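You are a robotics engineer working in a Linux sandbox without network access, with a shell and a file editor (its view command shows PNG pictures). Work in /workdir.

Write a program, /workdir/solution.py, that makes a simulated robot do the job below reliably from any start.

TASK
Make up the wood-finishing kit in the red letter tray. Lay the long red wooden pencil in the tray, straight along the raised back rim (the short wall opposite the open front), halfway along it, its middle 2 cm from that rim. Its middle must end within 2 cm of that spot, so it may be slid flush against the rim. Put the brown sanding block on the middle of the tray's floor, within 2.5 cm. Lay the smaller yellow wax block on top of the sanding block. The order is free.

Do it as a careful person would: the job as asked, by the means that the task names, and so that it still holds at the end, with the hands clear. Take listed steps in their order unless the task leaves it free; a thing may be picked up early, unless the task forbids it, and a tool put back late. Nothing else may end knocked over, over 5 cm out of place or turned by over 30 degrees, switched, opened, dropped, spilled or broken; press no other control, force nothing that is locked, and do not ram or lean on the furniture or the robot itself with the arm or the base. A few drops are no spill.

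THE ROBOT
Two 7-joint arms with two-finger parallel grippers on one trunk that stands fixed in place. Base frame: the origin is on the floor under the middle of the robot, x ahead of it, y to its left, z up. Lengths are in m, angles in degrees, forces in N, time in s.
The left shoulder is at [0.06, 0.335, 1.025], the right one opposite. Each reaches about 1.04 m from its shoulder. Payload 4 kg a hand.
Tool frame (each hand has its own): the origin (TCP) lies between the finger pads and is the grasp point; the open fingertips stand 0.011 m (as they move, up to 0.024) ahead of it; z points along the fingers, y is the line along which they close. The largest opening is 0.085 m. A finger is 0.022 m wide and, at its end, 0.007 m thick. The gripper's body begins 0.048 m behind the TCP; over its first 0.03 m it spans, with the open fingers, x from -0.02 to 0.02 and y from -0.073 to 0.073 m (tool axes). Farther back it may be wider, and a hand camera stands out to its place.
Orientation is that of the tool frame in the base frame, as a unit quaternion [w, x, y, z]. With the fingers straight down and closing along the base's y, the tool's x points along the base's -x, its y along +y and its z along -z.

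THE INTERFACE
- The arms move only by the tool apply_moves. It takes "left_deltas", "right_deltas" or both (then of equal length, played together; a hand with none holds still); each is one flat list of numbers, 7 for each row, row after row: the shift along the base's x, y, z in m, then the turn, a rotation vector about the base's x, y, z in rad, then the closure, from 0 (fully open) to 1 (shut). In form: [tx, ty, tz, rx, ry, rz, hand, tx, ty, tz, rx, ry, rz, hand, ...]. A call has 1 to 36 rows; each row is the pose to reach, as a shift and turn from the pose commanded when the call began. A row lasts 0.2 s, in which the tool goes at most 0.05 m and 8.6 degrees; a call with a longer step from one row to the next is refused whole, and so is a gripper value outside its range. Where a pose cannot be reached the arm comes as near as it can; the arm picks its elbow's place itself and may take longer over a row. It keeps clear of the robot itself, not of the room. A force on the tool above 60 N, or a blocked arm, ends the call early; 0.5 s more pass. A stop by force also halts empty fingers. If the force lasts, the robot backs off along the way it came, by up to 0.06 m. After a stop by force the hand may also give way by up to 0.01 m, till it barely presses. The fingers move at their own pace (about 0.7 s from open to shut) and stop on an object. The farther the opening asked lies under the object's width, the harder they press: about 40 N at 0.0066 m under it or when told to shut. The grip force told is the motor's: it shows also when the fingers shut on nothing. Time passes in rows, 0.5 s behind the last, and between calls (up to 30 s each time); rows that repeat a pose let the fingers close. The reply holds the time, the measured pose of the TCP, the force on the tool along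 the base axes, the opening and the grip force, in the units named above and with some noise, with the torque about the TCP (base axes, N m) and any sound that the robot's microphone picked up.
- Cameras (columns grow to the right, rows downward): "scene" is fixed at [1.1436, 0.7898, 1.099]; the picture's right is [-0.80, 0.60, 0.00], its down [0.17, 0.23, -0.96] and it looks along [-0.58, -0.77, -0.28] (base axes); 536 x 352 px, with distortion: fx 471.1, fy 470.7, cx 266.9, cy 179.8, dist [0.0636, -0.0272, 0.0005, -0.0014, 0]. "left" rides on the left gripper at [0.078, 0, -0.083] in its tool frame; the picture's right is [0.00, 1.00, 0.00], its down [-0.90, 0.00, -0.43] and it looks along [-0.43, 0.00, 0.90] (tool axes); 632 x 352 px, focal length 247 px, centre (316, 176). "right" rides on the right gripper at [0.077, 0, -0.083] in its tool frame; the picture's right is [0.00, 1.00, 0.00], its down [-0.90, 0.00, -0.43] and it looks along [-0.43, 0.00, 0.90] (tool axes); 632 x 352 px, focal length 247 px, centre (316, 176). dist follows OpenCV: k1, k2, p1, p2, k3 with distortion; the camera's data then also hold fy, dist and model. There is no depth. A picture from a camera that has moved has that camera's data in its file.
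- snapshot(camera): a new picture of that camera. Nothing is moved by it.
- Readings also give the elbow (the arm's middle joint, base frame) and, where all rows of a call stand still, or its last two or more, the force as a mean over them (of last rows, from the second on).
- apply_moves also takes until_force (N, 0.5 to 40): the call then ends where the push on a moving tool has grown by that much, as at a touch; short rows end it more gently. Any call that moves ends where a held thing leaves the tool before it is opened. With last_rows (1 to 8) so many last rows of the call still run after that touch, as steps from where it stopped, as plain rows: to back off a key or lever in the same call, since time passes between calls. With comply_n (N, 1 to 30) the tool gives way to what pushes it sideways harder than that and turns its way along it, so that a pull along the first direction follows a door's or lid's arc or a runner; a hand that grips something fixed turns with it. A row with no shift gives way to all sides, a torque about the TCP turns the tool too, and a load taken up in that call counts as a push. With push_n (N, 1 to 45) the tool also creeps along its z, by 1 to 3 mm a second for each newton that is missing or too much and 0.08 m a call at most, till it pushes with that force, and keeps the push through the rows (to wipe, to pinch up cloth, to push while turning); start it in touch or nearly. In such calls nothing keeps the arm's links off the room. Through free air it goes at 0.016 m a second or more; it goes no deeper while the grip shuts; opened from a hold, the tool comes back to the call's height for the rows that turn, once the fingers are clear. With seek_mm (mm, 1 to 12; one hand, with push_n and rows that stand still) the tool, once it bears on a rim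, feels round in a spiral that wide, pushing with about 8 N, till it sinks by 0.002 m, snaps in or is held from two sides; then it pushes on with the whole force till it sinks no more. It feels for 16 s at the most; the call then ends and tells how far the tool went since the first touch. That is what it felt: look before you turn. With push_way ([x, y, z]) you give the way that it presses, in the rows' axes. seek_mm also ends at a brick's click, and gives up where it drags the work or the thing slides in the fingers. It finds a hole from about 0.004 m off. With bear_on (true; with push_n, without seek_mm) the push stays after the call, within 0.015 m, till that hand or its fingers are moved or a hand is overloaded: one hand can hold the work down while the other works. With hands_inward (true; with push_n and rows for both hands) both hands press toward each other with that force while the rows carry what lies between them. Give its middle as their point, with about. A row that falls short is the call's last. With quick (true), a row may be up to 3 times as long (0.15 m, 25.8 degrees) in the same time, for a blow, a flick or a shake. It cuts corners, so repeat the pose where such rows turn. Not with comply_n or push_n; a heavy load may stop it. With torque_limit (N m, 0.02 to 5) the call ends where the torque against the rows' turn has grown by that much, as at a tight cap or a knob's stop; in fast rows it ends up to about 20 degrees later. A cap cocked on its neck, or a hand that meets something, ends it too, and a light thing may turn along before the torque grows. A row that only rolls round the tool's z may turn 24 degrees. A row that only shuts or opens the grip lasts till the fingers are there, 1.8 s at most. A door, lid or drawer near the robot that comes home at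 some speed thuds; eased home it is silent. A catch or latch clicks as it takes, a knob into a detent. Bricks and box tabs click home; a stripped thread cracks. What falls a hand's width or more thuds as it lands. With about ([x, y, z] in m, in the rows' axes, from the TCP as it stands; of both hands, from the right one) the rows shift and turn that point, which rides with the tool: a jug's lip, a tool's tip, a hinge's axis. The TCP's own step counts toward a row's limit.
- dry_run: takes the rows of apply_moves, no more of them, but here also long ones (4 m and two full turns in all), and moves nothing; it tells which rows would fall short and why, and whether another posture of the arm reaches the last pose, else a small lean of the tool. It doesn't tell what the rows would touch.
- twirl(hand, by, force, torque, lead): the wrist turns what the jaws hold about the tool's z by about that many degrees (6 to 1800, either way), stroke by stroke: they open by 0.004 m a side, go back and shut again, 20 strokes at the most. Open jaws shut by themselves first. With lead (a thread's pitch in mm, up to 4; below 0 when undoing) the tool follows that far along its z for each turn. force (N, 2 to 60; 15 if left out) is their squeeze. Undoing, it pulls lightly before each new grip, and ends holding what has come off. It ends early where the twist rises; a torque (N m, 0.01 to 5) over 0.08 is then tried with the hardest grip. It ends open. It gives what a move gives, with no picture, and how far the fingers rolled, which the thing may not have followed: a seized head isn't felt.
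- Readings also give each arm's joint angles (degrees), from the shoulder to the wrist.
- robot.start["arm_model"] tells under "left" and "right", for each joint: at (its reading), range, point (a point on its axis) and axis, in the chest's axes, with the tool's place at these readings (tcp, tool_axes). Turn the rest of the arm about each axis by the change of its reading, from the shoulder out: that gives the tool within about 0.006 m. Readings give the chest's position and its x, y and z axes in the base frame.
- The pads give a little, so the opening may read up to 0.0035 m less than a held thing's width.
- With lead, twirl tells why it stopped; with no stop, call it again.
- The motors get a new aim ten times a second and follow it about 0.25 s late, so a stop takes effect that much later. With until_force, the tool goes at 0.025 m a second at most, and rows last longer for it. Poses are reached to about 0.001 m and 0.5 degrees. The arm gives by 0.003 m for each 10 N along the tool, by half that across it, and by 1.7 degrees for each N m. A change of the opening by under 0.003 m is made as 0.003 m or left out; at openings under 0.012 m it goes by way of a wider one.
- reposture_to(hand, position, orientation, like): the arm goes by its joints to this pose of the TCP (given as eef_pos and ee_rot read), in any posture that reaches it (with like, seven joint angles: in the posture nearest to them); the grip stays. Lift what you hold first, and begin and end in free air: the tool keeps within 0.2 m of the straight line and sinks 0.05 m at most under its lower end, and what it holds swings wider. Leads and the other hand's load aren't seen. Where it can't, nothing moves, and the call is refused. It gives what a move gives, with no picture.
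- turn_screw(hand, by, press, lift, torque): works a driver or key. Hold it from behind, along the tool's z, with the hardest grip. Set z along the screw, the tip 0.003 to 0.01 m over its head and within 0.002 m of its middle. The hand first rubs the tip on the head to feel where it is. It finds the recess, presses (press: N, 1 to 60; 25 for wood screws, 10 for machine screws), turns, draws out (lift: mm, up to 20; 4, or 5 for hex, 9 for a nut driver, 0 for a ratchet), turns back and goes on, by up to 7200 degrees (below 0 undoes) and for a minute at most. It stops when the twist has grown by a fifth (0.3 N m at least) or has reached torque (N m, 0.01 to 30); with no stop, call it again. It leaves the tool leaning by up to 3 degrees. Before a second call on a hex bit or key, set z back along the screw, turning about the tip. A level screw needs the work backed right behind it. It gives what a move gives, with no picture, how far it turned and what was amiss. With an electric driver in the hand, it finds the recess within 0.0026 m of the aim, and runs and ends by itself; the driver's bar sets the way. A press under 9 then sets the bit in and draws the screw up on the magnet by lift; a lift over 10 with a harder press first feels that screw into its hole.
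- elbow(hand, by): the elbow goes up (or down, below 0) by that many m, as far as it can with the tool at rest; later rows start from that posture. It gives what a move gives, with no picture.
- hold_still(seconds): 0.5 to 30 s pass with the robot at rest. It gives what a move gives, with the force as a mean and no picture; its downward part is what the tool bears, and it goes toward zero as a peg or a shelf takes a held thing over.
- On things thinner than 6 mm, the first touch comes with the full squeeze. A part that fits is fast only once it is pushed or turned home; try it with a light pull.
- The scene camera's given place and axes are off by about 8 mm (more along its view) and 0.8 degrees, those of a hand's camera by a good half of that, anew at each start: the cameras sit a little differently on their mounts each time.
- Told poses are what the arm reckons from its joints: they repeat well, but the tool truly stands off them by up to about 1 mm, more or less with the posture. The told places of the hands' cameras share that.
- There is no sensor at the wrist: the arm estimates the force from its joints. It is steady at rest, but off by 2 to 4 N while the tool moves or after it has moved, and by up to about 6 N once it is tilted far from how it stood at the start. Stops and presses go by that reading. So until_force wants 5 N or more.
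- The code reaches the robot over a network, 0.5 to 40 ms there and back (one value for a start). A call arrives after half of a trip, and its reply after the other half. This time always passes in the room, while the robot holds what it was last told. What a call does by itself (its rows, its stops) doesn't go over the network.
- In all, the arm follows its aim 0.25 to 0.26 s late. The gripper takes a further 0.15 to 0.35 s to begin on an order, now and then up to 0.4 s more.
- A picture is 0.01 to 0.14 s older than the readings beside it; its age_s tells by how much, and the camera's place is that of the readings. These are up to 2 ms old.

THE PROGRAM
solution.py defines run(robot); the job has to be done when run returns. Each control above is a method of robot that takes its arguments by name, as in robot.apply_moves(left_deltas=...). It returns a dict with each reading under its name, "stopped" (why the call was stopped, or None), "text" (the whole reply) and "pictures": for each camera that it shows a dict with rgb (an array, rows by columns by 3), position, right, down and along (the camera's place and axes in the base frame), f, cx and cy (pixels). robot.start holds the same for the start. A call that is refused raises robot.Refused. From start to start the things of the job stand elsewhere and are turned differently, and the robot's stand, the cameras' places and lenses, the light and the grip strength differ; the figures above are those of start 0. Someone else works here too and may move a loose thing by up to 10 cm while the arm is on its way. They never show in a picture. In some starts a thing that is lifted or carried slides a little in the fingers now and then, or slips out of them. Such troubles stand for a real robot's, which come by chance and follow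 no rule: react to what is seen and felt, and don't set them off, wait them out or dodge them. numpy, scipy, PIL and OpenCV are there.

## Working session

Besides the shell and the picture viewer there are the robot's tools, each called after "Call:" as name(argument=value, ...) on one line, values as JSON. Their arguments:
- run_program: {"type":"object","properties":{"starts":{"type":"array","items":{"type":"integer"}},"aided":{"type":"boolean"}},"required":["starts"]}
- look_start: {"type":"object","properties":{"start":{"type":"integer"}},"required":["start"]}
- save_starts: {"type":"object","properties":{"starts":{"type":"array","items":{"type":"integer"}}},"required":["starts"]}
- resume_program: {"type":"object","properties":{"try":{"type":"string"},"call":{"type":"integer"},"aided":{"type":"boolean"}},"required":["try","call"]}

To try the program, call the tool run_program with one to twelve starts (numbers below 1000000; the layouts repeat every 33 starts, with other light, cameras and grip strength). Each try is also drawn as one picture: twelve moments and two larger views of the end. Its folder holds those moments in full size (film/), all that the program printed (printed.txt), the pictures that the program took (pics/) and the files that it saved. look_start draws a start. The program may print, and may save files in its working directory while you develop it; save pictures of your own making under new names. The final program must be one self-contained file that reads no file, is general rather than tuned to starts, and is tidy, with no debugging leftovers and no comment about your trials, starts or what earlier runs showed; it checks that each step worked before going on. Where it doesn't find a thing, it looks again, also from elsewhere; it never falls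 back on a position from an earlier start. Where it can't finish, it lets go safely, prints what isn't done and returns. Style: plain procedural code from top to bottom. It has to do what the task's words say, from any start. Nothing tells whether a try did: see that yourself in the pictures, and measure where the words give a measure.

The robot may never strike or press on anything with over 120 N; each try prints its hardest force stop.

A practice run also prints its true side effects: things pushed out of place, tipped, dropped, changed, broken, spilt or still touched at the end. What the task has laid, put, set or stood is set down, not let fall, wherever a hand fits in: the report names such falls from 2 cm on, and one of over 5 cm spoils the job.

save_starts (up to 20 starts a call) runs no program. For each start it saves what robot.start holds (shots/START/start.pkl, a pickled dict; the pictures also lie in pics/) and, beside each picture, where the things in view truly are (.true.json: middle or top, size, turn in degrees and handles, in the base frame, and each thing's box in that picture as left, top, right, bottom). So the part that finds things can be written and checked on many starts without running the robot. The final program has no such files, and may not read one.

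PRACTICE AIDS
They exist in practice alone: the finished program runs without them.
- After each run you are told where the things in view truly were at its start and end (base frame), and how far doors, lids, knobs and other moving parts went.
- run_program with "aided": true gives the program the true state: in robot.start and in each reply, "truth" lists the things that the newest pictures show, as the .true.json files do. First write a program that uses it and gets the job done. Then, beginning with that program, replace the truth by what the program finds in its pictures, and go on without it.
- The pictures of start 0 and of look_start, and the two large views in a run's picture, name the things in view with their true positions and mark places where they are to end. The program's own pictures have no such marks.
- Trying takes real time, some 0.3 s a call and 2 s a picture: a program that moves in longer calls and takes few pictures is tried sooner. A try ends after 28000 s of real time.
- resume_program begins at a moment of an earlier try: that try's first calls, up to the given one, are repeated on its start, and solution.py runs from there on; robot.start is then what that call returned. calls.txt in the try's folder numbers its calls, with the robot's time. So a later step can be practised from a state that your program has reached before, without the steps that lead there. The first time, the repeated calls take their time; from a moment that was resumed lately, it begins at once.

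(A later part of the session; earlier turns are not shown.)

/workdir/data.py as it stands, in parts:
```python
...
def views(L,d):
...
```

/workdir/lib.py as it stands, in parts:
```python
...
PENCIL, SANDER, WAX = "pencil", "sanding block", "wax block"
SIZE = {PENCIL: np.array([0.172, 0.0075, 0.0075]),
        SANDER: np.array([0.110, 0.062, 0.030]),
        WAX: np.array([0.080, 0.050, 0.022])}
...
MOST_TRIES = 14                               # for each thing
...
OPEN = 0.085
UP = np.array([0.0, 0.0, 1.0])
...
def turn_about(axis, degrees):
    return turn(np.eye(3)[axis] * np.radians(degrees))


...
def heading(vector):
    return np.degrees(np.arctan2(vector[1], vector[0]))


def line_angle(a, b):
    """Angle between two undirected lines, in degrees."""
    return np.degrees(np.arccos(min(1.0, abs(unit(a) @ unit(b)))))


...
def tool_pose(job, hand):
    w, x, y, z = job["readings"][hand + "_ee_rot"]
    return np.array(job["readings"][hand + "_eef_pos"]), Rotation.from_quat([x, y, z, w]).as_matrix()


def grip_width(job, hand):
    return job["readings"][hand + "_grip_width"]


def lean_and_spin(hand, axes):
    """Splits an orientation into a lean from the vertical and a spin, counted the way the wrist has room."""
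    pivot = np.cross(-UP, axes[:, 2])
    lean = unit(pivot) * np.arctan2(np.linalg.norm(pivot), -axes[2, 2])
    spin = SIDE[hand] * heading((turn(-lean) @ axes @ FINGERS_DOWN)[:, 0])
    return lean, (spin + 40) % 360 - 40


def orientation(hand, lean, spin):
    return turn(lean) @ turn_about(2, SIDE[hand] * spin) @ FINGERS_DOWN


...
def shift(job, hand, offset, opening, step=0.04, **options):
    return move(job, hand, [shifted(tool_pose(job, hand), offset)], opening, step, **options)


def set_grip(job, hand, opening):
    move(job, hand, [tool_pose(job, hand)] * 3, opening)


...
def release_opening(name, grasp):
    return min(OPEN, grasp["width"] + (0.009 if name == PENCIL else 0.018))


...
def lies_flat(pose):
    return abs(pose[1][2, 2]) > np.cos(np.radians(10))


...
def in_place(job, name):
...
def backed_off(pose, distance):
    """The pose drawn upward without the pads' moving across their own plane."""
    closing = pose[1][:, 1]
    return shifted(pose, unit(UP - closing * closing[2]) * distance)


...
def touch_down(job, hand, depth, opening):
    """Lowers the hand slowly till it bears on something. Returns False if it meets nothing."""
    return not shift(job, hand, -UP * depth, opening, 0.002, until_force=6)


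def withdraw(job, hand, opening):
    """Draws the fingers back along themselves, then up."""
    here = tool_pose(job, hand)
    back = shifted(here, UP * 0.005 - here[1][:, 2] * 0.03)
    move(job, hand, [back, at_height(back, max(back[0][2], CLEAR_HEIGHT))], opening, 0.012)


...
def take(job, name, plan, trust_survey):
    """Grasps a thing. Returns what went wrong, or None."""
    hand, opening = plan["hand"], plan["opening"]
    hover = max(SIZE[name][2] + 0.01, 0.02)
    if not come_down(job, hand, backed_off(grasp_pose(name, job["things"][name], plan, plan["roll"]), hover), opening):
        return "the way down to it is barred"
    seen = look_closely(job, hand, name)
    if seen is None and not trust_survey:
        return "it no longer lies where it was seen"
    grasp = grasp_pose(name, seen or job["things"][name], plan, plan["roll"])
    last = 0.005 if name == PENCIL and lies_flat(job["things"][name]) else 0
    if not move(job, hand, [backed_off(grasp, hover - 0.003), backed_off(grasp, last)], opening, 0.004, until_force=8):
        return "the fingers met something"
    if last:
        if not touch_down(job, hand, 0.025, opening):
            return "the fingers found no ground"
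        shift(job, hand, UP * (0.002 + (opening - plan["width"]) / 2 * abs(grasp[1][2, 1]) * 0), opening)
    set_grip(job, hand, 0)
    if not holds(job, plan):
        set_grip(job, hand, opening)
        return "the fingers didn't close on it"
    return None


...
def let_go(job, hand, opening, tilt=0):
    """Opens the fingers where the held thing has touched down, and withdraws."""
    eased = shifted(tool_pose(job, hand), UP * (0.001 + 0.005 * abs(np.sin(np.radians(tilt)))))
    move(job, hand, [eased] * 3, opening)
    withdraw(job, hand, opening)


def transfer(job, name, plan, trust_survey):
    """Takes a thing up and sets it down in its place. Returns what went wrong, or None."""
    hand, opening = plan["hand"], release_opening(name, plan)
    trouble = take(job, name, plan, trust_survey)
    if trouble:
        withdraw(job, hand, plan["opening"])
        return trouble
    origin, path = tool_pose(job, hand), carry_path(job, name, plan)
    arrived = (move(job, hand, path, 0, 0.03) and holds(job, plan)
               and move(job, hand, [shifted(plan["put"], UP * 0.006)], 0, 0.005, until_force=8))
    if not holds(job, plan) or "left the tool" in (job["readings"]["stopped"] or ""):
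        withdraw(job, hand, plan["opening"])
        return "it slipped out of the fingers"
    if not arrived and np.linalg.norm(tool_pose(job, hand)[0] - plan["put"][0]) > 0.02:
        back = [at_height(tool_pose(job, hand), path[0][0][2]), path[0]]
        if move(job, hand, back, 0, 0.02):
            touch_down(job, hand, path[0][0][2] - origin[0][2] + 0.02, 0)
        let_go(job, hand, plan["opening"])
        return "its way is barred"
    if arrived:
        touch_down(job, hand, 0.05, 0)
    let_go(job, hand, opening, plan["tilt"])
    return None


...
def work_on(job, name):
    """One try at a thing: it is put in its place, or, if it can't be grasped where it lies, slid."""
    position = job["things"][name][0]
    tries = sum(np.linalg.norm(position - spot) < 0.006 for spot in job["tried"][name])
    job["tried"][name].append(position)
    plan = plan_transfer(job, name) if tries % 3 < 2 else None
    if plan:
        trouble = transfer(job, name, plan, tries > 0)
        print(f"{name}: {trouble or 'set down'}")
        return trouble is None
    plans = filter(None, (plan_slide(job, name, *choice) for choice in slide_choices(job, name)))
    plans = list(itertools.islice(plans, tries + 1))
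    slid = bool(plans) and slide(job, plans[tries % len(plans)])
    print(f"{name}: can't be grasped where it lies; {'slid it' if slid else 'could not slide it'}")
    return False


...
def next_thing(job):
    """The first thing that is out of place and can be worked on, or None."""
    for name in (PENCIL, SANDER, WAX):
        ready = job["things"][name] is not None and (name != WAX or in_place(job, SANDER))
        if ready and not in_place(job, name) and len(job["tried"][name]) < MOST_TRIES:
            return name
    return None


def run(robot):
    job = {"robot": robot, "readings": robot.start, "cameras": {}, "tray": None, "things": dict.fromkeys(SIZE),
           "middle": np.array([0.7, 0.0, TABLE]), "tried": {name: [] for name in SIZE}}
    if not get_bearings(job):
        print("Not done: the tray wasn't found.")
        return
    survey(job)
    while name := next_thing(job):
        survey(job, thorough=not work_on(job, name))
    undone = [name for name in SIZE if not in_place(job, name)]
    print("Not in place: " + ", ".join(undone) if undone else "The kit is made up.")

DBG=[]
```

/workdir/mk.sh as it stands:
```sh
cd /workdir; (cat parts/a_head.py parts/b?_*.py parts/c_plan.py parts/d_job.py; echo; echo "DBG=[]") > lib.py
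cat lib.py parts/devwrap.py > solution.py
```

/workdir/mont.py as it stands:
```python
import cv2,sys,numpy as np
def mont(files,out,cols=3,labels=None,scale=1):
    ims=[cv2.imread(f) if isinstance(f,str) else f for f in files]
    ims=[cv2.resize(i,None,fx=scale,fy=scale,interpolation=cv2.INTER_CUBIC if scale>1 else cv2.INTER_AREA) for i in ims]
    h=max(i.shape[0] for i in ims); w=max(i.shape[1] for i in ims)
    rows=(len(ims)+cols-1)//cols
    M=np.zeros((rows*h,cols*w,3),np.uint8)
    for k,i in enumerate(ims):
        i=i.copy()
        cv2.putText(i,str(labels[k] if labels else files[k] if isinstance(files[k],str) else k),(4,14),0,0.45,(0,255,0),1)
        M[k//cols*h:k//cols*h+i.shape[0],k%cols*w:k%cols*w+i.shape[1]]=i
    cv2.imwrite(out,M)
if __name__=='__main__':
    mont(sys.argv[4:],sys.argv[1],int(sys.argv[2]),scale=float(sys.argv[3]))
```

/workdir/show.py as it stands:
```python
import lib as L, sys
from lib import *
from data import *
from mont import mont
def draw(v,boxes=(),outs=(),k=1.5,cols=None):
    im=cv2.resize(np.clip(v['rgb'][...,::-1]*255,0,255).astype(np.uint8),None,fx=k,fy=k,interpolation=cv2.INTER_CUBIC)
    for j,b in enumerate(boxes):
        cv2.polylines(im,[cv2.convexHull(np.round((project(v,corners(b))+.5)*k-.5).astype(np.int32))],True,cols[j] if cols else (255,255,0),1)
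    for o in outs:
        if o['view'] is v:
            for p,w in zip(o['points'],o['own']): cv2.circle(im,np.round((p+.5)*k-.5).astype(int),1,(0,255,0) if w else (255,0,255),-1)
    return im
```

View /workdir/runs/008_start44/film.png

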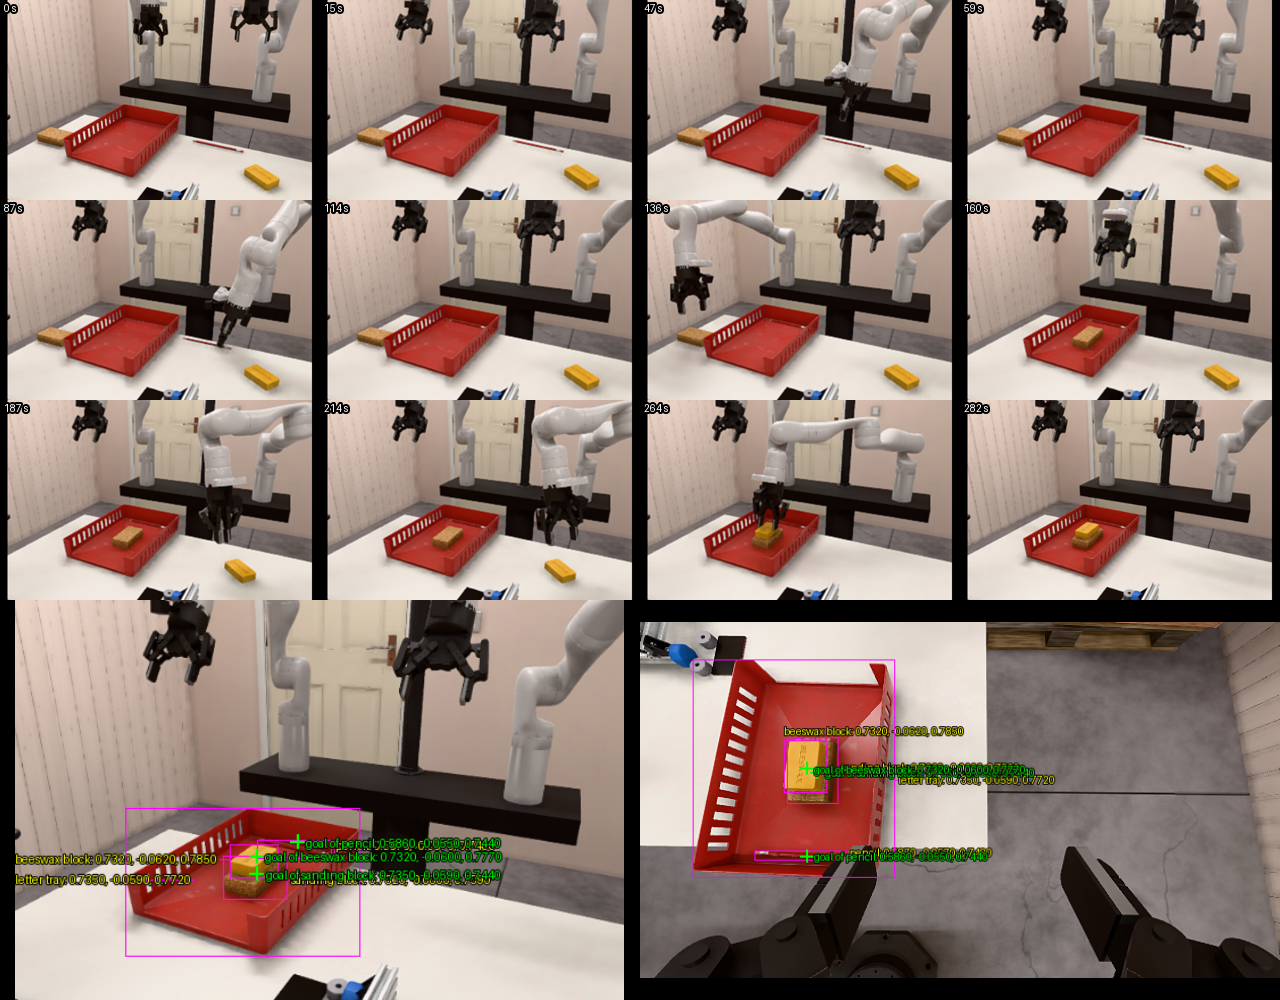

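```bash
cd /workdir && python3 - <<'E'
p='/workdir/parts/d_job.py'; s=open(p).read()
old=s[s.index("    last = 0.005 if name"):s.index("    set_grip(job, hand, 0)\n")]
new='''    by_touch = name == PENCIL and lies_flat(job["things"][name])
    way_in = [backed_off(grasp, hover - 0.003), backed_off(grasp, 0.002 * by_touch)]
    if not move(job, hand, way_in, opening, 0.004, until_force=8):
        return "the fingers met something"
    if by_touch:
        opening = release_opening(name, plan)
        set_grip(job, hand, opening)
        if not touch_down(job, hand, 0.02, opening):
            return "the fingers found no ground"
        shift(job, hand, UP * 0.0012, opening)
'''
s=s.replace(old,new)
s=s.replace('''        print(f"{name}: {trouble or 'set down'}")
''','''        print(f"{name}: {trouble or 'set down'}")
''')
s=s.replace('''        withdraw(job, hand, plan["opening"])
        return "it slipped out of the fingers"''','''        job["fallen"].add(name)
        withdraw(job, hand, plan["opening"])
        return "it slipped out of the fingers"''')
s=s.replace('''    let_go(job, hand, opening, plan["tilt"])
    return None''','''    let_go(job, hand, opening, plan["tilt"])
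    job["fallen"].discard(name)
    return None''')
s=s.replace('''        return trouble is None
    plans =''','''        return trouble is None
    if in_place(job, name):
        job["fallen"].discard(name)
        return True
    plans =''')
s=s.replace('''        if ready and not in_place(job, name) and len(job["tried"][name]) < MOST_TRIES:''','''        if ready and (name in job["fallen"] or not in_place(job, name)) and len(job["tried"][name]) < MOST_TRIES:''')
s=s.replace('''"""The first thing that is out of place and can be worked on, or None."""''','''"""The first thing that is out of place, or only fell into place, and can be worked on; or None."""''')
s=s.replace('''"tried": {name: [] for name in SIZE}}''','''"tried": {name: [] for name in SIZE}, "fallen": set()}''')
open(p,'w').write(s)
E
cat > parts/devwrap.py <<'E'


_run = run
DROPS = {}
def run(robot):
    import pickle, types, sys
    global survey, move, plan_transfer, plan_slide
    log=[]; T={}
    NM={'pencil':PENCIL,'sanding block':SANDER,'beeswax block':WAX,'offcut tray':'tray'}
    def wrap(f,name):
        def g(**kw):
            r=f(**kw)
            e={k:v for k,v in r.items() if k!='pictures'}
            e['call']=name; e['kw']=kw; e['notes']=[]
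            e['pictures']={c:{k:(cv2.imencode('.png',v)[1] if k=='rgb' else v) for k,v in p.items()} for c,p in r.get('pictures',{}).items()}
            log.append(e)
            for t in r.get('truth',[]):
                if t['name'] in NM: T[NM[t['name']]]=t
            return r
        return g
    _survey,_move,_pt,_ps=survey,move,plan_transfer,plan_slide
    def survey(job,**kw):
        i0=len(log); DBG.clear(); before=dict(job['things']); _survey(job,**kw)
        log[-1]['notes'].append(('survey',i0,dict(job['things'],tray=job['tray']),list(DBG),before))
    def plan_transfer(job,name):
        p=_pt(job,name); log[-1]['notes'].append(('plan',name,p,DBG[-1][1])); return p
    def plan_slide(job,name,*a):
        p=_ps(job,name,*a); log[-1]['notes'].append(('slide',name,p,a)); return p
    rng=np.random.default_rng()
    def move(job,hand,poses,opening,step=0.04,**kw):
        f=sys._getframe(1)
        if f.f_code.co_name=='transfer' and poses is f.f_locals.get('path'):
            name=f.f_locals['name']
            if DROPS.get(name):
                kind=DROPS[name].pop(0)
                P=[tool_pose(job,hand)]+list(poses); S=[]
                for k in range(1,len(P)-1):
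                    (l0,s0),(l1,s1)=lean_and_spin(hand,P[k][1]),lean_and_spin(hand,P[k+1][1])
                    for u in np.arange(0,1,0.003/max(np.linalg.norm(P[k][0]-P[k+1][0]),0.003)):
                        S.append((k,(P[k][0]+u*(P[k+1][0]-P[k][0]),orientation(hand,l0+u*(l1-l0),s0+u*(s1-s0)))))
                if kind=='wall': S=[x for x in S if abs(abs(x[1][0][1]-job['tray'][0][1])-0.125)<0.055] or S
                if kind=='end': S=S[-35:]
                k,p=S[rng.integers(len(S))]
                _move(job,hand,P[1:k+1]+[p],0,step); _move(job,hand,[tool_pose(job,hand)]*2,min(OPEN,grip_width(job,hand)+0.012))
                job['readings']['stopped']='test: left the tool'; log[-1]['notes'].append(('print','TEST DROP'))
                return False
        return _move(job,hand,poses,opening,step,**kw)
    import builtins
    def pr(*a):
        log[-1]['notes'].append(('print',' '.join(map(str,a))))
        if not a[0].startswith(tuple(SIZE)): builtins.print(*a)
    globals()['print']=pr
    w=types.SimpleNamespace(start=robot.start,Refused=robot.Refused,**{n:wrap(getattr(robot,n),n) for n in ('apply_moves','snapshot','hold_still','reposture_to','dry_run','elbow')})
    wrap(lambda:robot.start,'start')()
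    try: _run(w)
    finally: pickle.dump(log,open('log.pkl','wb'))
E
cat > tr.py <<'E'
import pickle,sys,numpy as np
from lib import line_angle,UP,heading,turn_about,SIZE
from data import NM
def trace(d,full=True):
    log=pickle.load(open(d+'/log.pkl','rb')); T={}; last={}; rd=None
    for i,e in enumerate(log):
        for t in e.get('truth',[]):
            if t['name'] in NM: T[NM[t['name']]]=t
        if e['stopped'] and 'as was asked' not in e['stopped'] and 'left the tool' not in e['stopped']: print(' ',i,'STOP',e['stopped'][:100])
        for n in e['notes']:
            if n[0]=='print' and (full or 'set down' not in n[1] and 'slipped' not in n[1]): print(' ',i,n[1])
            if n[0]=='plan' and full:
                p=n[2]
                if not p or n[3]>6: print(' ',i,'plan',p and f"{p['hand'][0]} s{p['spin']} p{p['pitch']} o{p['offset']*1000:.0f} r{p['roll']} t{p['tip height']*1000:.0f} w{p['opening']*1000:.0f} c{n[3]:.1f}")
            if n[0]=='slide' and full:
                p=n[2]; print(' ',i,'slide',np.round(n[3][0][:2]*n[3][1],3),p and (p['hand'][0],p['manner'],round(line_angle(p['start'][1][:,2],UP))))
            if n[0]=='survey':
                s=''; m={x[0]:x[1] for x in n[3]}
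                for k,p in n[2].items():
                    if k not in T: continue
                    t=T[k]; c=np.array(t.get('centre',t.get('top')))-[0,0,0.004*(k=='tray')]; yaw=t['yaw']+90*(k=='tray')
                    o=np.array([*T['tray']['top'][:2],0.74]) if k!='tray' else 0
                    if full and k in last and np.linalg.norm(last[k]-c)>0.003: s+=f" {k[0].upper()}@{np.round((c-o)*1000).astype(int)} y{yaw:.0f} t{t.get('tilt',0)}"
                    last[k]=c
                    if p is None: s+=f' !{k[0]} NONE m{m.get(k,0):.1f}'; continue
                    da=abs((heading(p[1][:,0])-yaw+90)%180-90)
                    if np.linalg.norm(p[0]-c)>0.006 or da>4: s+=f" !{k[0]} err{np.round((p[0]-c)*1000).astype(int)} a{da:.0f} t{line_angle(p[1][:,2],UP):.0f} m{m.get(k,0):.1f}"
                if s: print(' ',i,f'survey({n[1]})',s)
    if 'tray' in T and all(k in T for k in SIZE):
        R=turn_about(2,T['tray']['yaw']+90); o=np.array(T['tray']['top']); c={k:np.array(T[k]['centre']) for k in SIZE}
        ep=np.linalg.norm((c['pencil']-o-R[:,0]*0.149)[:2]); a=abs((T['pencil']['yaw']-T['tray']['yaw']+90)%180-90); es=np.linalg.norm((c['sanding block']-o)[:2]); ew=c['wax block']-c['sanding block']
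        ok=ep<0.02 and a<8 and es<0.025 and np.linalg.norm(ew[:2])<0.02 and abs(ew[2]-0.026)<0.002 and c['pencil'][2]<0.75 and c['sanding block'][2]<0.761
        print('  =>','OK' if ok else 'FAIL',f'P {ep*1000:.0f} {a:.0f} S {es*1000:.0f} W {np.linalg.norm(ew[:2])*1000:.0f}')
if __name__=='__main__':
    for d in sys.argv[1:]:
        if d!='-q': print(d); trace(d,'-q' not in sys.argv)
E
sh mk.sh; echo "DROPS.update({PENCIL:['wall','end'],SANDER:['wall'],WAX:['wall','end']})" >> solution.py
```

```text
(no output)
```

Call:
run_program(starts=[36,37,38,39,40,41], aided=true)

```text
start 36: the program ran to its end; ended at 418 s after 188 calls; force stops 0; side effects: none; picture: runs/009_start36/film.png
truly, at the start (base frame, m): pencil middle [0.569, 0.261, 0.744], turned -90.0 degrees; offcut tray top [0.71, -0.07, 0.744], turned -90.0 degrees; sanding block middle [0.594, -0.319, 0.755], turned -90.0 degrees; beeswax block middle [0.687, 0.218, 0.751], turned -67.0 degrees; letter tray middle [0.71, -0.07, 0.772], turned -90.0 degrees
truly, at the end (base frame, m): pencil middle [0.851, -0.071, 0.748], turned -90.0 degrees; offcut tray top [0.71, -0.07, 0.744], turned -90.0 degrees; sanding block middle [0.71, -0.07, 0.759], turned -180.0 degrees; beeswax block middle [0.71, -0.065, 0.785], turned 0.0 degrees; grey spacer middle [0.838, 0.133, 0.748], turned -90.0 degrees; letter tray middle [0.71, -0.07, 0.772], turned -90.0 degrees
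The kit is made up.

start 37: the program ran to its end; ended at 639 s after 270 calls; force stops 0; side effects: none; picture: runs/009_start37/film.png
truly, at the start (base frame, m): pencil middle [0.599, 0.292, 0.744], turned -90.0 degrees; offcut tray top [0.66, 0.03, 0.744], turned -90.0 degrees; sanding block middle [0.575, -0.254, 0.755], turned -90.0 degrees; beeswax block middle [0.528, 0.236, 0.751], turned -168.0 degrees; letter tray middle [0.66, 0.03, 0.772], turned -90.0 degrees; grey spacer middle [0.788, 0.233, 0.748], turned -90.0 degrees
truly, at the end (base frame, m): pencil middle [0.804, 0.03, 0.748], turned -90.0 degrees; offcut tray top [0.66, 0.031, 0.744], turned -90.0 degrees; sanding block middle [0.595, 0.067, 0.775], turned 174.0 degrees; beeswax block middle [0.528, 0.236, 0.751], turned -168.0 degrees; grey spacer middle [0.788, 0.233, 0.748], turned -90.0 degrees; letter tray middle [0.66, 0.031, 0.772], turned -90.0 degrees
truly, parts that move: amber laser shield slides from 0 (shut) to 165 (open) mm: 165 at the start, 165 to 165 on the way, 165 at the end
Not in place: sanding block, wax block

start 38: the program ran to its end; ended at 779 s after 322 calls; force stops 0; side effects: none; picture: runs/009_start38/film.png
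truly, at the start (base frame, m): pencil middle [0.698, 0.325, 0.744], turned -90.0 degrees; offcut tray top [0.71, -0.07, 0.744], turned -90.0 degrees; sanding block middle [0.755, -0.359, 0.755], turned -90.0 degrees; beeswax block middle [0.59, 0.238, 0.751], turned -59.0 degrees; letter tray middle [0.71, -0.07, 0.772], turned -90.0 degrees
truly, at the end (base frame, m): pencil middle [0.858, -0.071, 0.748], turned -90.0 degrees; offcut tray top [0.711, -0.07, 0.744], turned -90.0 degrees; sanding block middle [0.714, -0.07, 0.759], turned -179.0 degrees; beeswax block middle [0.714, -0.07, 0.785], turned 1.0 degrees; grey spacer middle [0.838, 0.133, 0.748], turned -90.0 degrees; letter tray middle [0.711, -0.07, 0.772], turned -90.0 degrees
truly, parts that move: amber laser shield slides from 0 (shut) to 165 (open) mm: 165 at the start, 165 to 165 on the way, 165 at the end
The kit is made up.

start 39: the program ran to its end; ended at 226 s after 112 calls; force stops 0; side effects: offcut tray was pushed out of place; picture: runs/009_start39/film.png
truly, at the start (base frame, m): pencil middle [0.567, 0.325, 0.744], turned -90.0 degrees; offcut tray top [0.71, -0.02, 0.744], turned -90.0 degrees; sanding block middle [0.529, -0.288, 0.755], turned -90.0 degrees; beeswax block middle [0.743, 0.366, 0.751], turned 113.0 degrees; letter tray middle [0.71, -0.02, 0.772], turned -90.0 degrees
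truly, at the end (base frame, m): pencil middle [0.971, 0.073, 0.783], turned -90.0 degrees; offcut tray top [0.82, 0.073, 0.763], turned -91.0 degrees; sanding block middle [0.713, -0.017, 0.766], turned 179.0 degrees; beeswax block middle [0.743, 0.366, 0.751], turned 113.0 degrees; grey spacer middle [0.838, 0.183, 0.748], turned -90.0 degrees; letter tray middle [0.817, 0.073, 0.791], turned -91.0 degrees
truly, parts that move: amber laser shield slides from 0 (shut) to 165 (open) mm: 165 at the start, 165 to 165 on the way, 165 at the end; laser stop button slides from 0 (shut) to 5 (open) mm: 0 at the start, 0 to 0 on the way, 0 at the end
Not in place: pencil, sanding block, wax block

start 40: the program ran to its end; ended at 360 s after 152 calls; force stops 0; side effects: none; picture: runs/009_start40/film.png
truly, at the start (base frame, m): pencil middle [0.609, 0.369, 0.744], turned -90.0 degrees; offcut tray top [0.71, -0.02, 0.744], turned -90.0 degrees; sanding block middle [0.761, -0.291, 0.755], turned -90.0 degrees; beeswax block middle [0.747, 0.22, 0.751], turned 104.0 degrees; letter tray middle [0.71, -0.02, 0.772], turned -90.0 degrees
truly, at the end (base frame, m): pencil middle [0.852, -0.026, 0.748], turned -90.0 degrees; offcut tray top [0.71, -0.019, 0.744], turned -90.0 degrees; sanding block middle [0.711, -0.027, 0.759], turned 177.0 degrees; beeswax block middle [0.709, -0.018, 0.785], turned 178.0 degrees; grey spacer middle [0.838, 0.183, 0.748], turned -90.0 degrees; letter tray middle [0.71, -0.019, 0.772], turned -90.0 degrees
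truly, parts that move: amber laser shield slides from 0 (shut) to 165 (open) mm: 165 at the start, 165 to 165 on the way, 165 at the end
The kit is made up.

start 41: the program ran to its end; ended at 321 s after 143 calls; force stops 0; side effects: none; picture: runs/009_start41/film.png
truly, at the start (base frame, m): pencil middle [0.629, 0.352, 0.744], turned -90.0 degrees; offcut tray top [0.66, -0.02, 0.744], turned -90.0 degrees; sanding block middle [0.587, -0.234, 0.755], turned -90.0 degrees; beeswax block middle [0.55, 0.331, 0.751], turned -118.0 degrees; letter tray middle [0.66, -0.02, 0.772], turned -90.0 degrees; grey spacer middle [0.788, 0.183, 0.748], turned -90.0 degrees
truly, at the end (base frame, m): pencil middle [0.792, -0.022, 0.748], turned -90.0 degrees; offcut tray top [0.66, -0.02, 0.744], turned -90.0 degrees; sanding block middle [0.661, -0.019, 0.759], turned 0.0 degrees; beeswax block middle [0.662, -0.019, 0.785], turned -1.0 degrees; grey spacer middle [0.788, 0.183, 0.748], turned -90.0 degrees; letter tray middle [0.66, -0.02, 0.772], turned -90.0 degrees
truly, parts that move: amber laser shield slides from 0 (shut) to 165 (open) mm: 165 at the start, 165 to 165 on the way, 165 at the end
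The kit is made up.
```

```bash
cd /workdir; python3 tr.py runs/009_*
```

```text
runs/009_start36
  24 TEST DROP
  25 pencil: it slipped out of the fingers
  34 survey(26)  P@[-122  190   39] y-93 t154 !p err[ -2 -11   6] a2 t29 m2.3
  38 pencil: it no longer lies where it was seen
  54 TEST DROP
  55 pencil: it slipped out of the fingers
  64 survey(56)  P@[141  -1   8] y-90 t144
  64 plan None
  66 survey(65)  !s err[ 389 -121    0] a89 t0 m0.3
  70 sanding block: it no longer lies where it was seen
  83 sanding block: it no longer lies where it was seen
  92 survey(84)  S@[ -39 -276   15] y-93 t0
  99 TEST DROP
  100 sanding block: it slipped out of the fingers
  109 survey(101)  S@[ -28 -191   15] y-109 t0
  119 sanding block: set down
  122 survey(120)  S@[ 0  0 19] y180 t0 !s err[ 283 -370   -4] a1 t0 m0.5
  122 plan r s180 p42 o-14 r0 t4 w85 c6.1
  126 sanding block: it no longer lies where it was seen
  142 TEST DROP
  143 wax block: it slipped out of the fingers
  152 survey(144)  W@[ 18 195  11] y-2 t180
  159 TEST DROP
  160 wax block: it slipped out of the fingers
  169 survey(161)  W@[ 1 63 15] y8 t180
  169 plan r s270 p6 o0 r-4 t4 w85 c6.0
  179 wax block: set down
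  188 survey(180)  W@[ 0  5 45] y0 t180
  188 The kit is made up.
  => OK P 8 0 S 0 W 5
runs/009_start37
  18 TEST DROP
  19 pencil: it slipped out of the fingers
  28 survey(20)  P@[-67  52  38] y-88 t152
  35 pencil: the fingers didn't close on it
  51 TEST DROP
  52 pencil: it slipped out of the fingers
  61 survey(53)  P@[144  -1   8] y-90 t144
  61 plan None
  76 TEST DROP
  77 sanding block: it slipped out of the fingers
  86 survey(78)  S@[-72 -57  35] y-179 t90
  86 plan None
  86 slide [-0.001  0.025] ('l', 'tip over', 0)
  91 sanding block: can't be grasped where it lies; slid it
  100 survey(92)  S@[-73 -23  35] y-179 t90
  100 plan None
  100 slide [-0.001  0.02 ] ('l', 'tip over', 0)
  105 sanding block: can't be grasped where it lies; slid it
  114 survey(106)  S@[-74  11  35] y-178 t90
  114 plan None
  114 slide [ 0.001 -0.02 ] ('l', 'tip over', 0)
  119 sanding block: can't be grasped where it lies; slid it
  128 survey(120)  S@[-73 -22  35] y-179 t90
  128 plan None
  128 slide [-0.    0.02] ('l', 'tip over', 0)
  128 slide [ 0.   -0.02] ('l', 'tip over', 0)
  133 sanding block: can't be grasped where it lies; slid it
  142 survey(134)  S@[-71 -55  35] y-179 t90
  142 plan None
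  142 slide [-0.001  0.025] ('l', 'tip over', 0)
  142 slide [ 0.001 -0.02 ] ('l', 'tip over', 0)
  147 sanding block: can't be grasped where it lies; slid it
  156 survey(148)  S@[-70 -88  35] y-178 t90
  156 plan None
  156 slide [-0.002  0.06 ] ('l', 'press', 0)
  162 sanding block: can't be grasped where it lies; slid it
  171 survey(163)  S@[-72 -29  35] y-178 t90
  171 plan None
  171 slide [-0.001  0.02 ] ('l', 'tip over', 0)
  171 slide [ 0.001 -0.02 ] ('l', 'tip over', 0)
  176 sanding block: can't be grasped where it lies; slid it
  185 survey(177)  S@[-70 -61  35] y-178 t90
  185 plan None
  185 slide [-0.001  0.03 ] ('l', 'tip over', 0)
  185 slide [ 0.001 -0.02 ] ('l', 'tip over', 0)
  190 sanding block: can't be grasped where it lies; slid it
  199 survey(191)  S@[-68 -94  35] y-177 t90
  199 plan None
  199 slide [-0.004  0.065] ('l', 'press', 0)
  205 sanding block: can't be grasped where it lies; slid it
  214 survey(206)  S@[-73 -33  35] y174 t90
  214 plan None
  214 slide [0.002 0.02 ] ('l', 'tip over', 0)
  214 slide [-0.002 -0.02 ] ('l', 'tip over', 0)
  219 sanding block: can't be grasped where it lies; slid it
  228 survey(220)  S@[-77 -65  35] y174 t90
  228 plan None
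  228 slide [0.003 0.03 ] ('l', 'tip over', 14)
  233 sanding block: can't be grasped where it lies; slid it
  242 survey(234)  S@[-73 -30  35] y174 t90
  242 slide [0.002 0.02 ] ('l', 'tip over', 0)
  242 slide [-0.002 -0.02 ] ('l', 'tip over', 0)
  247 sanding block: can't be grasped where it lies; slid it
  256 survey(248)  S@[-68   3  35] y174 t90
  256 plan None
  256 slide [0.002 0.02 ] ('l', 'tip over', 0)
  261 sanding block: can't be grasped where it lies; slid it
  270 survey(262)  S@[-65  36  35] y174 t90
  270 Not in place: sanding block, wax block
  => FAIL P 5 0 S 74 W 182
runs/009_start38
  18 TEST DROP
  19 pencil: it slipped out of the fingers
  28 survey(20)  P@[-14 122  68] y-87 t129 !p err[-2  8  0] a18 t48 m2.8
  32 pencil: it no longer lies where it was seen
  41 survey(33)  !p err[-2  8  0] a18 t48 m2.8
  48 pencil: the fingers didn't close on it
  57 survey(49)  P@[-14 211   4] y-88 t126
  67 TEST DROP
  68 pencil: it slipped out of the fingers
  77 survey(69)  P@[87  1  8] y-90 t90
  77 plan r s0 p10 o-15 r-8 t0 w32 c10.2
  90 pencil: set down
  93 survey(91)  P@[147   0   8] y-90 t86
  97 sanding block: it no longer lies where it was seen
  106 survey(98)  S@[ 107 -285   15] y-87 t0
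  113 TEST DROP
  114 sanding block: it slipped out of the fingers
  123 survey(115)  S@[  44 -198   15] y-106 t0
  133 sanding block: set down
  136 survey(134)  S@[ 0 -2 19] y-180 t0
  143 TEST DROP
  144 wax block: it slipped out of the fingers
  153 survey(145)  W@[-33 192  11] y-9 t180
  160 TEST DROP
  161 wax block: it slipped out of the fingers
  170 survey(162)  S@[  0 -30  19] y-176 t0 W@[-10  54  15] y1 t180
  181 sanding block: its way is barred
  201 sanding block: its way is barred
  210 slide [0.02 0.  ] ('r', 'press', 12)
  210 slide [ 0.017 -0.01 ] ('r', 'press', 12)
  210 slide [ 0.01  -0.017] ('r', 'press', 12)
  216 sanding block: can't be grasped where it lies; slid it
  225 survey(217)  S@[  9 -48  19] y-175 t0
  225 plan r s180 p6 o0 r-8 t4 w85 c6.7
  236 sanding block: its way is barred
  245 plan r s180 p6 o0 r-8 t4 w85 c6.7
  254 sanding block: set down
  275 survey(255)  S@[ 0 -2 33] y-87 t15 !w NONE m4.4
  284 sanding block: set down
  293 survey(285)  S@[ 2  0 19] y-179 t0 !w err[-1 -1  9] a2 t30 m2.1
  293 plan r s270 p30 o0 r0 t4 w85 c6.7
  300 wax block: the fingers didn't close on it
  309 survey(301)  W@[31 64 15] y5 t180
  309 plan l s90 p24 o0 r4 t4 w85 c6.8
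  319 wax block: set down
  322 survey(320)  W@[ 3  0 45] y1 t180
  322 The kit is made up.
  => OK P 2 0 S 3 W 0
runs/009_start39
  18 TEST DROP
  19 pencil: it slipped out of the fingers
  28 survey(20)  P@[-126  215    4] y-64 t144
  38 TEST DROP
  39 pencil: it slipped out of the fingers
  48 survey(40)  P@[68 -3  8] y-91 t126
  48 plan r s0 p10 o-15 r-8 t0 w32 c9.4
  61 pencil: set down
  64 survey(62)  P@[150   0   8] y-90 t180
  71 TEST DROP
  72 sanding block: it slipped out of the fingers
  81 survey(73)  S@[-106  -89   19] y-179 t0
  91 sanding block: set down
  112 survey(92)  P@[151   0  43] y-90 t173 !p NONE m0.0 S@[-107  -90   26] y179 t6 !s NONE m0.0 !w NONE m0.0 T@[820  73 759] y-1 t0 !t err[-109  -93  -19] a1 t0 m6.3
  112 Not in place: pencil, sanding block, wax block
  => FAIL P 3 1 S 140 W 384
runs/009_start40
  18 TEST DROP
  19 pencil: it slipped out of the fingers
  28 survey(20)  P@[-94  46  37] y-89 t148
  35 pencil: the fingers didn't close on it
  51 TEST DROP
  52 pencil: it slipped out of the fingers
  61 survey(53)  P@[141  -7   8] y-90 t144
  61 plan None
  70 TEST DROP
  71 sanding block: it slipped out of the fingers
  80 survey(72)  S@[  23 -182   47] y-122 t33
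  84 sanding block: it no longer lies where it was seen
  93 survey(85)  S@[ -55 -194   15] y-125 t0
  103 sanding block: set down
  106 survey(104)  S@[-3 -2 19] y180 t0
  113 TEST DROP
  114 wax block: it slipped out of the fingers
  123 survey(115)  W@[ 9 71 15] y156 t0
  123 plan r s270 p18 o10 r0 t4 w85 c6.7
  130 TEST DROP
  131 wax block: it slipped out of the fingers
  140 survey(132)  S@[-2 -6 19] y177 t0 W@[13 52 15] y177 t0 !w err[ 0 -1  8] a1 t28 m2.0
  140 plan l s270 p6 o0 r4 t4 w85 c7.1
  149 wax block: set down
  152 survey(150)  S@[ 1 -8 19] y177 t0 W@[-1  1 45] y178 t0
  152 The kit is made up.
  => OK P 10 0 S 8 W 9
runs/009_start41
  18 TEST DROP
  19 pencil: it slipped out of the fingers
  28 survey(20)  P@[-28 322   4] y-92 t36
  38 TEST DROP
  39 pencil: it slipped out of the fingers
  48 survey(40)  P@[132  -2   8] y-90 t36
  48 plan None
  57 TEST DROP
  58 sanding block: it slipped out of the fingers
  67 survey(59)  S@[ -58 -182   55] y-90 t90
  74 sanding block: it slipped out of the fingers
  83 survey(75)  S@[-7  7 19] y1 t0
  93 sanding block: set down
  96 survey(94)  S@[ 0  1 19] y0 t0
  103 TEST DROP
  104 wax block: it slipped out of the fingers
  113 survey(105)  W@[-104  348   11] y-122 t0
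  120 TEST DROP
  121 wax block: it slipped out of the fingers
  130 survey(122)  W@[-3 11 45] y-3 t0
  140 wax block: set down
  143 survey(141)  W@[ 2  1 45] y-1 t0
  143 The kit is made up.
  => OK P 17 0 S 1 W 1
```

```bash
cd /workdir && cat > calls.py <<'E'
import pickle,sys,numpy as np
from data import NM
log=pickle.load(open(sys.argv[1]+'/log.pkl','rb')); last={}
for i in range(int(sys.argv[2]),int(sys.argv[3])):
    e=log[i]; s=f"{i} {e['call'][:5]} "
    if e['call']=='apply_moves':
        h='left' if 'left_deltas' in e['kw'] else 'right'; r=np.reshape(e['kw'][h+'_deltas'],(-1,7))
        s+=f"{h[0]} n{len(r)} d{np.round(r[-1,:3]*1000).astype(int)} p{np.round(np.array(e[h+'_eef_pos'])*1000).astype(int)} w{e[h+'_grip_width']*1000:.1f} f{np.round(e[h+'_wrist_force']).astype(int)} {(e['stopped'] or '')[:17]}"
    for t in e.get('truth',[]):
        if t['name'] in NM:
            v=(t.get('centre',t.get('top')),t['yaw'],t.get('tilt'))
            if last.get(t['name'])!=v: s+=f" {NM[t['name']][0].upper()}{np.round(np.array(v[0])*1000).astype(int)} y{v[1]:.0f} t{v[2]}"
            last[t['name']]=v
    for n in e.get('notes',[]):
        if n[0]=='plan' and n[2]: s+=str({k:(round(float(v),3) if k!='hand' else v) for k,v in n[2].items() if k!='put'})
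    print(s)
E
python3 calls.py runs/009_start39 81 93; python3 calls.py runs/009_start38 170 182; ls runs/009_start39/film
```

```text
81 apply r n8 d[ -50 -210   60] p[ 571 -281 1071] w84.8 f[ 0 -1 -2]  P[860 -20 748] y-90 t180 T[710 -20 744] y-90 tNone S[ 604 -109  759] y-179 t0 W[743 366 751] y113 t0{'spin': 180.0, 'pitch': 6.0, 'offset': 0.0, 'roll': 4.0, 'tip height': 0.004, 'width': 0.062, 'cost': 0.703, 'hand': 'right', 'opening': 0.085, 'tilt': 4.0}
82 apply r n8 d[  33  168 -216] p[ 604 -113  853] w84.8 f[-1 -2 -2] 
83 apply r n9 d[  0   0 -43] p[ 604 -113  810] w84.8 f[ 0  0 -1] 
84 snaps 
85 apply r n11 d[  0   3 -40] p[ 604 -111  770] w84.8 f[ 1  0 -2] 
86 apply r n3 d[0 0 0] p[ 605 -110  776] w64.8 f[ 1 -1  3]  P[863 -18 748] y-91 t180 T[713 -16 744] y-91 tNone S[ 605 -106  761] y179 t3
87 apply r n8 d[105  89  77] p[709 -22 845] w65.3 f[ 1 -1 -5]  P[965  70 799] y-90 t176 T[814  70 802] y-90 tNone S[708 -20 830] y180 t2
88 apply r n14 d[  2   1 -69] p[712 -20 783] w64.8 f[-2 -1  3]  P[971  73 783] y-90 t174 T[821  73 763] y-91 tNone S[713 -17 768] y179 t7
89 apply r n26 d[  0   0 -50] p[711 -20 783] w64.8 f[ 0  0 -1] stopped in row 3  T[820  73 763] y-91 tNone
90 apply r n3 d[0 0 1] p[711 -20 784] w80.0 f[ 0  0 -2]  P[971  73 783] y-90 t173 S[713 -17 766] y179 t6
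91 apply r n7 d[-4 -2 71] p[707 -23 856] w80.0 f[ 0 -1 -3] 
92 apply r n12 d[-136 -257  215] p[ 570 -280 1070] w85.3 f[ 0  0 -3] 
170 apply r n8 d[ -49 -210   60] p[ 571 -331 1070] w84.7 f[-1  1  1]  P[858 -71 748] y-90 t86 T[711 -70 744] y-90 tNone S[ 711 -100  759] y-176 t0 W[701 -16 755] y1 t180{'spin': 180.0, 'pitch': 6.0, 'offset': 0.0, 'roll': 0.0, 'tip height': 0.004, 'width': 0.062, 'cost': 0.062, 'hand': 'right', 'opening': 0.074, 'tilt': 0.0}
171 apply r n10 d[ 140  230 -215] p[ 711 -101  855] w73.9 f[-1  1  1] 
172 apply r n10 d[  0   0 -48] p[ 710 -101  806] w73.9 f[0 1 0] 
173 snaps 
174 apply r n11 d[  0   1 -39] p[ 711 -100  767] w73.9 f[0 2 1] 
175 apply r n3 d[0 0 0] p[ 711 -100  768] w62.0 f[0 2 1] 
176 apply r n14 d[ 1 28 54] p[712 -72 823] w62.0 f[-1  1 -1]  S[711 -73 814] y-90 t0
177 apply r n10 d[  1   0 -49] p[712 -72 790] w62.0 f[0 2 0] stopped in row 10 S[712 -73 781] y-90 t1
178 apply r n14 d[ -1 -28  32] p[ 711 -100  822] w62.0 f[-2  1 -1]  S[ 711 -100  813] y-176 t0
179 apply r n36 d[  0   0 -70] p[ 711 -100  768] w62.0 f[-1  1  0] stopped in row 32 S[ 712 -100  759] y-176 t0
180 apply r n3 d[0 0 1] p[ 712 -100  769] w73.9 f[-1  1 -1] 
181 apply r n8 d[-3  0 86] p[ 708 -101  855] w73.9 f[-2  2 -2] 
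00_0s.png
01_27s.png
02_37s.png
03_58s.png
04_72s.png
05_89s.png
06_109s.png
07_129s.png
08_146s.png
09_173s.png
10_197s.png
11_226s.png
```

```bash
cd /workdir && ls runs/009_start39/pics | grep png | sed -n 20,32p | tr '\n' ' '; python3 mont.py v/m.png 2 1.2 runs/009_start39/pics/0{78,79,80,81,82,83,84,85,86,87}_*.png 2>/dev/null || python3 mont.py v/m.png 2 1.2 $(ls runs/009_start39/pics/0{78,79,80,81,82,83,84,85,86,87,88}_*.png 2>/dev/null)
```

```text
082_right.png 086_right.png 095_left.png 096_right.png 098_left.png 102_right.png 107_right.png 118_left.png 119_right.png 121_left.png 124_right.png 128_left.png 131_right.png 
```

View /workdir/v/m.png

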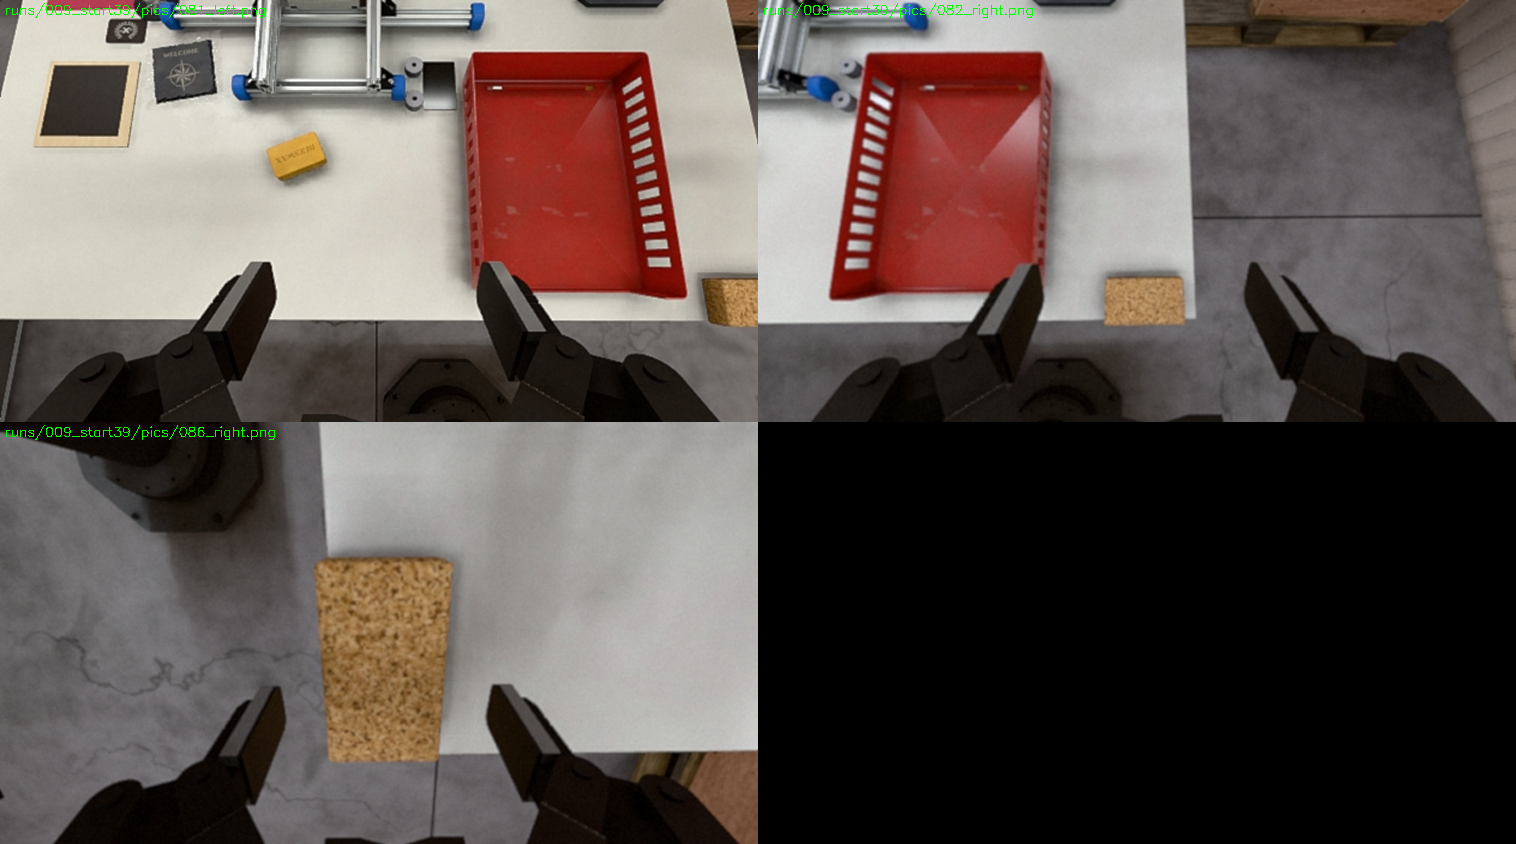

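```bash
cd /workdir && python3 calls.py runs/009_start37 28 52 | grep -v "p\[ 5[27]. .*10[01679]" | grep -v "snaps $"; python3 calls.py runs/009_start40 28 36;  python3 calls.py runs/009_start38 41 49; cat > vshow.py <<'E'
from show import *
import pickle
d=sys.argv[1]; E=views(L,d); log=pickle.load(open(d+'/log.pkl','rb'))
S=[(i,n) for i,e in enumerate(log) for n in e['notes'] if n[0]=='survey']
ims=[];lab=[]
for e in E:
    if e['i'] in map(int,sys.argv[2:]):
        th=[n for i,n in S if n[1]<=e['i']][-1][2]
        ims.append(draw(e['view'],[(*th[k],SIZE[k]+(0.004 if k==PENCIL else 0)) for k in SIZE if th[k]],k=1.2)); lab.append(e['i'])
mont(ims,'v/m.png',2,lab)
E
python3 vshow.py runs/009_start38 20 21 23 26 27 31 44
```

```text
29 apply r n19 d[  72  305 -216] p[593  75 855] w32.1 f[ 1  0 -2] 
30 apply r n7 d[ -2   0 -33] p[590  76 821] w32.1 f[ 1  1 -1] 
32 apply r n6 d[  2  -2 -19] p[592  74 802] w32.1 f[ 1  0 -1] 
33 apply r n3 d[0 0 0] p[593  74 806] w0.0 f[ 1 -1  2]  P[593  83 779] y-88 t139 T[660  31 744] y-90 tNone
34 apply r n3 d[0 0 0] p[594  74 806] w32.1 f[ 0  0 -3]  P[591  83 779] y-87 t157
35 apply r n5 d[ 0 -9 49] p[592  65 852] w32.1 f[ 1  0 -4] 
45 apply r n20 d[  70  302 -215] p[590  73 855] w32.1 f[ 1  2 -1] 
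46 apply r n7 d[  1   0 -34] p[591  73 820] w32.1 f[1 0 0] 
48 apply r n6 d[  3   0 -19] p[593  73 801] w32.1 f[0 1 1] 
49 apply r n3 d[0 0 0] p[594  72 801] w6.3 f[0 1 0]  P[593  83 779] y-87 t156
50 apply r n20 d[195 -43 -17] p[789  31 784] w6.3 f[ 0 -1 -1]  P[802  31 762] y-91 t137
51 apply r n2 d[0 0 0] p[789  30 784] w18.0 f[ 0 -1 -1]  P[804  30 748] y-90 t144
28 apply r n8 d[ -50 -210   60] p[ 570 -281 1071] w85.1 f[-1 -1 -1]  P[616  26 777] y-89 t148 T[710 -20 744] y-90 tNone S[ 761 -291  755] y-90 t0 W[747 220 751] y104 t0{'spin': 0.0, 'pitch': 5.0, 'offset': 0.0, 'roll': 0.0, 'tip height': 0.001, 'width': 0.007, 'cost': 0.391, 'hand': 'right', 'opening': 0.032, 'tilt': -35.0}
29 apply r n19 d[  44  295 -216] p[614  14 855] w31.7 f[-2  1  0] 
30 apply r n8 d[  0   1 -35] p[614  14 820] w31.7 f[1 1 1] 
31 snaps 
32 apply r n7 d[  0   5 -19] p[614  20 801] w31.7 f[0 0 1] 
33 apply r n3 d[0 0 0] p[616  19 804] w0.0 f[ 0 -1  3]  P[615  28 777] y-88 t151 T[711 -19 744] y-90 tNone
34 apply r n3 d[0 0 0] p[616  19 804] w32.0 f[ 0 -1 -1]  P[615  28 777] y-88 t152
35 apply r n5 d[  0 -14  51] p[614   6 851] w32.0 f[ 0  0 -1] 
41 apply r n8 d[ -50 -210   60] p[ 571 -332 1070] w85.1 f[-1  0  0]  P[696  52 808] y-87 t129 T[710 -70 744] y-90 tNone S[ 755 -359  755] y-90 t0 W[590 238 751] y-59 t0{'spin': 180.0, 'pitch': 5.0, 'offset': -0.03, 'roll': 0.0, 'tip height': 0.001, 'width': 0.007, 'cost': 1.391, 'hand': 'left', 'opening': 0.032, 'tilt': 35.0}
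42 apply l n24 d[ 133  -93 -214] p[704  97 857] w31.2 f[0 0 1] 
43 apply l n8 d[ -1   0 -38] p[703  96 818] w31.2 f[ 0  0 -1] 
44 snaps 
45 apply l n6 d[  0   0 -19] p[703  97 799] w31.2 f[-1 -1  0]  P[696  95 789] y-88 t126
46 apply l n3 d[0 0 0] p[703  97 799] w0.0 f[-1 -1 -2]  P[696 141 744] y-88 t126
47 apply l n3 d[0 0 0] p[703  97 799] w31.9 f[-1 -1 -2] 
48 apply l n6 d[ 6 23 56] p[710 120 855] w31.9 f[-1  0 -1] 
```

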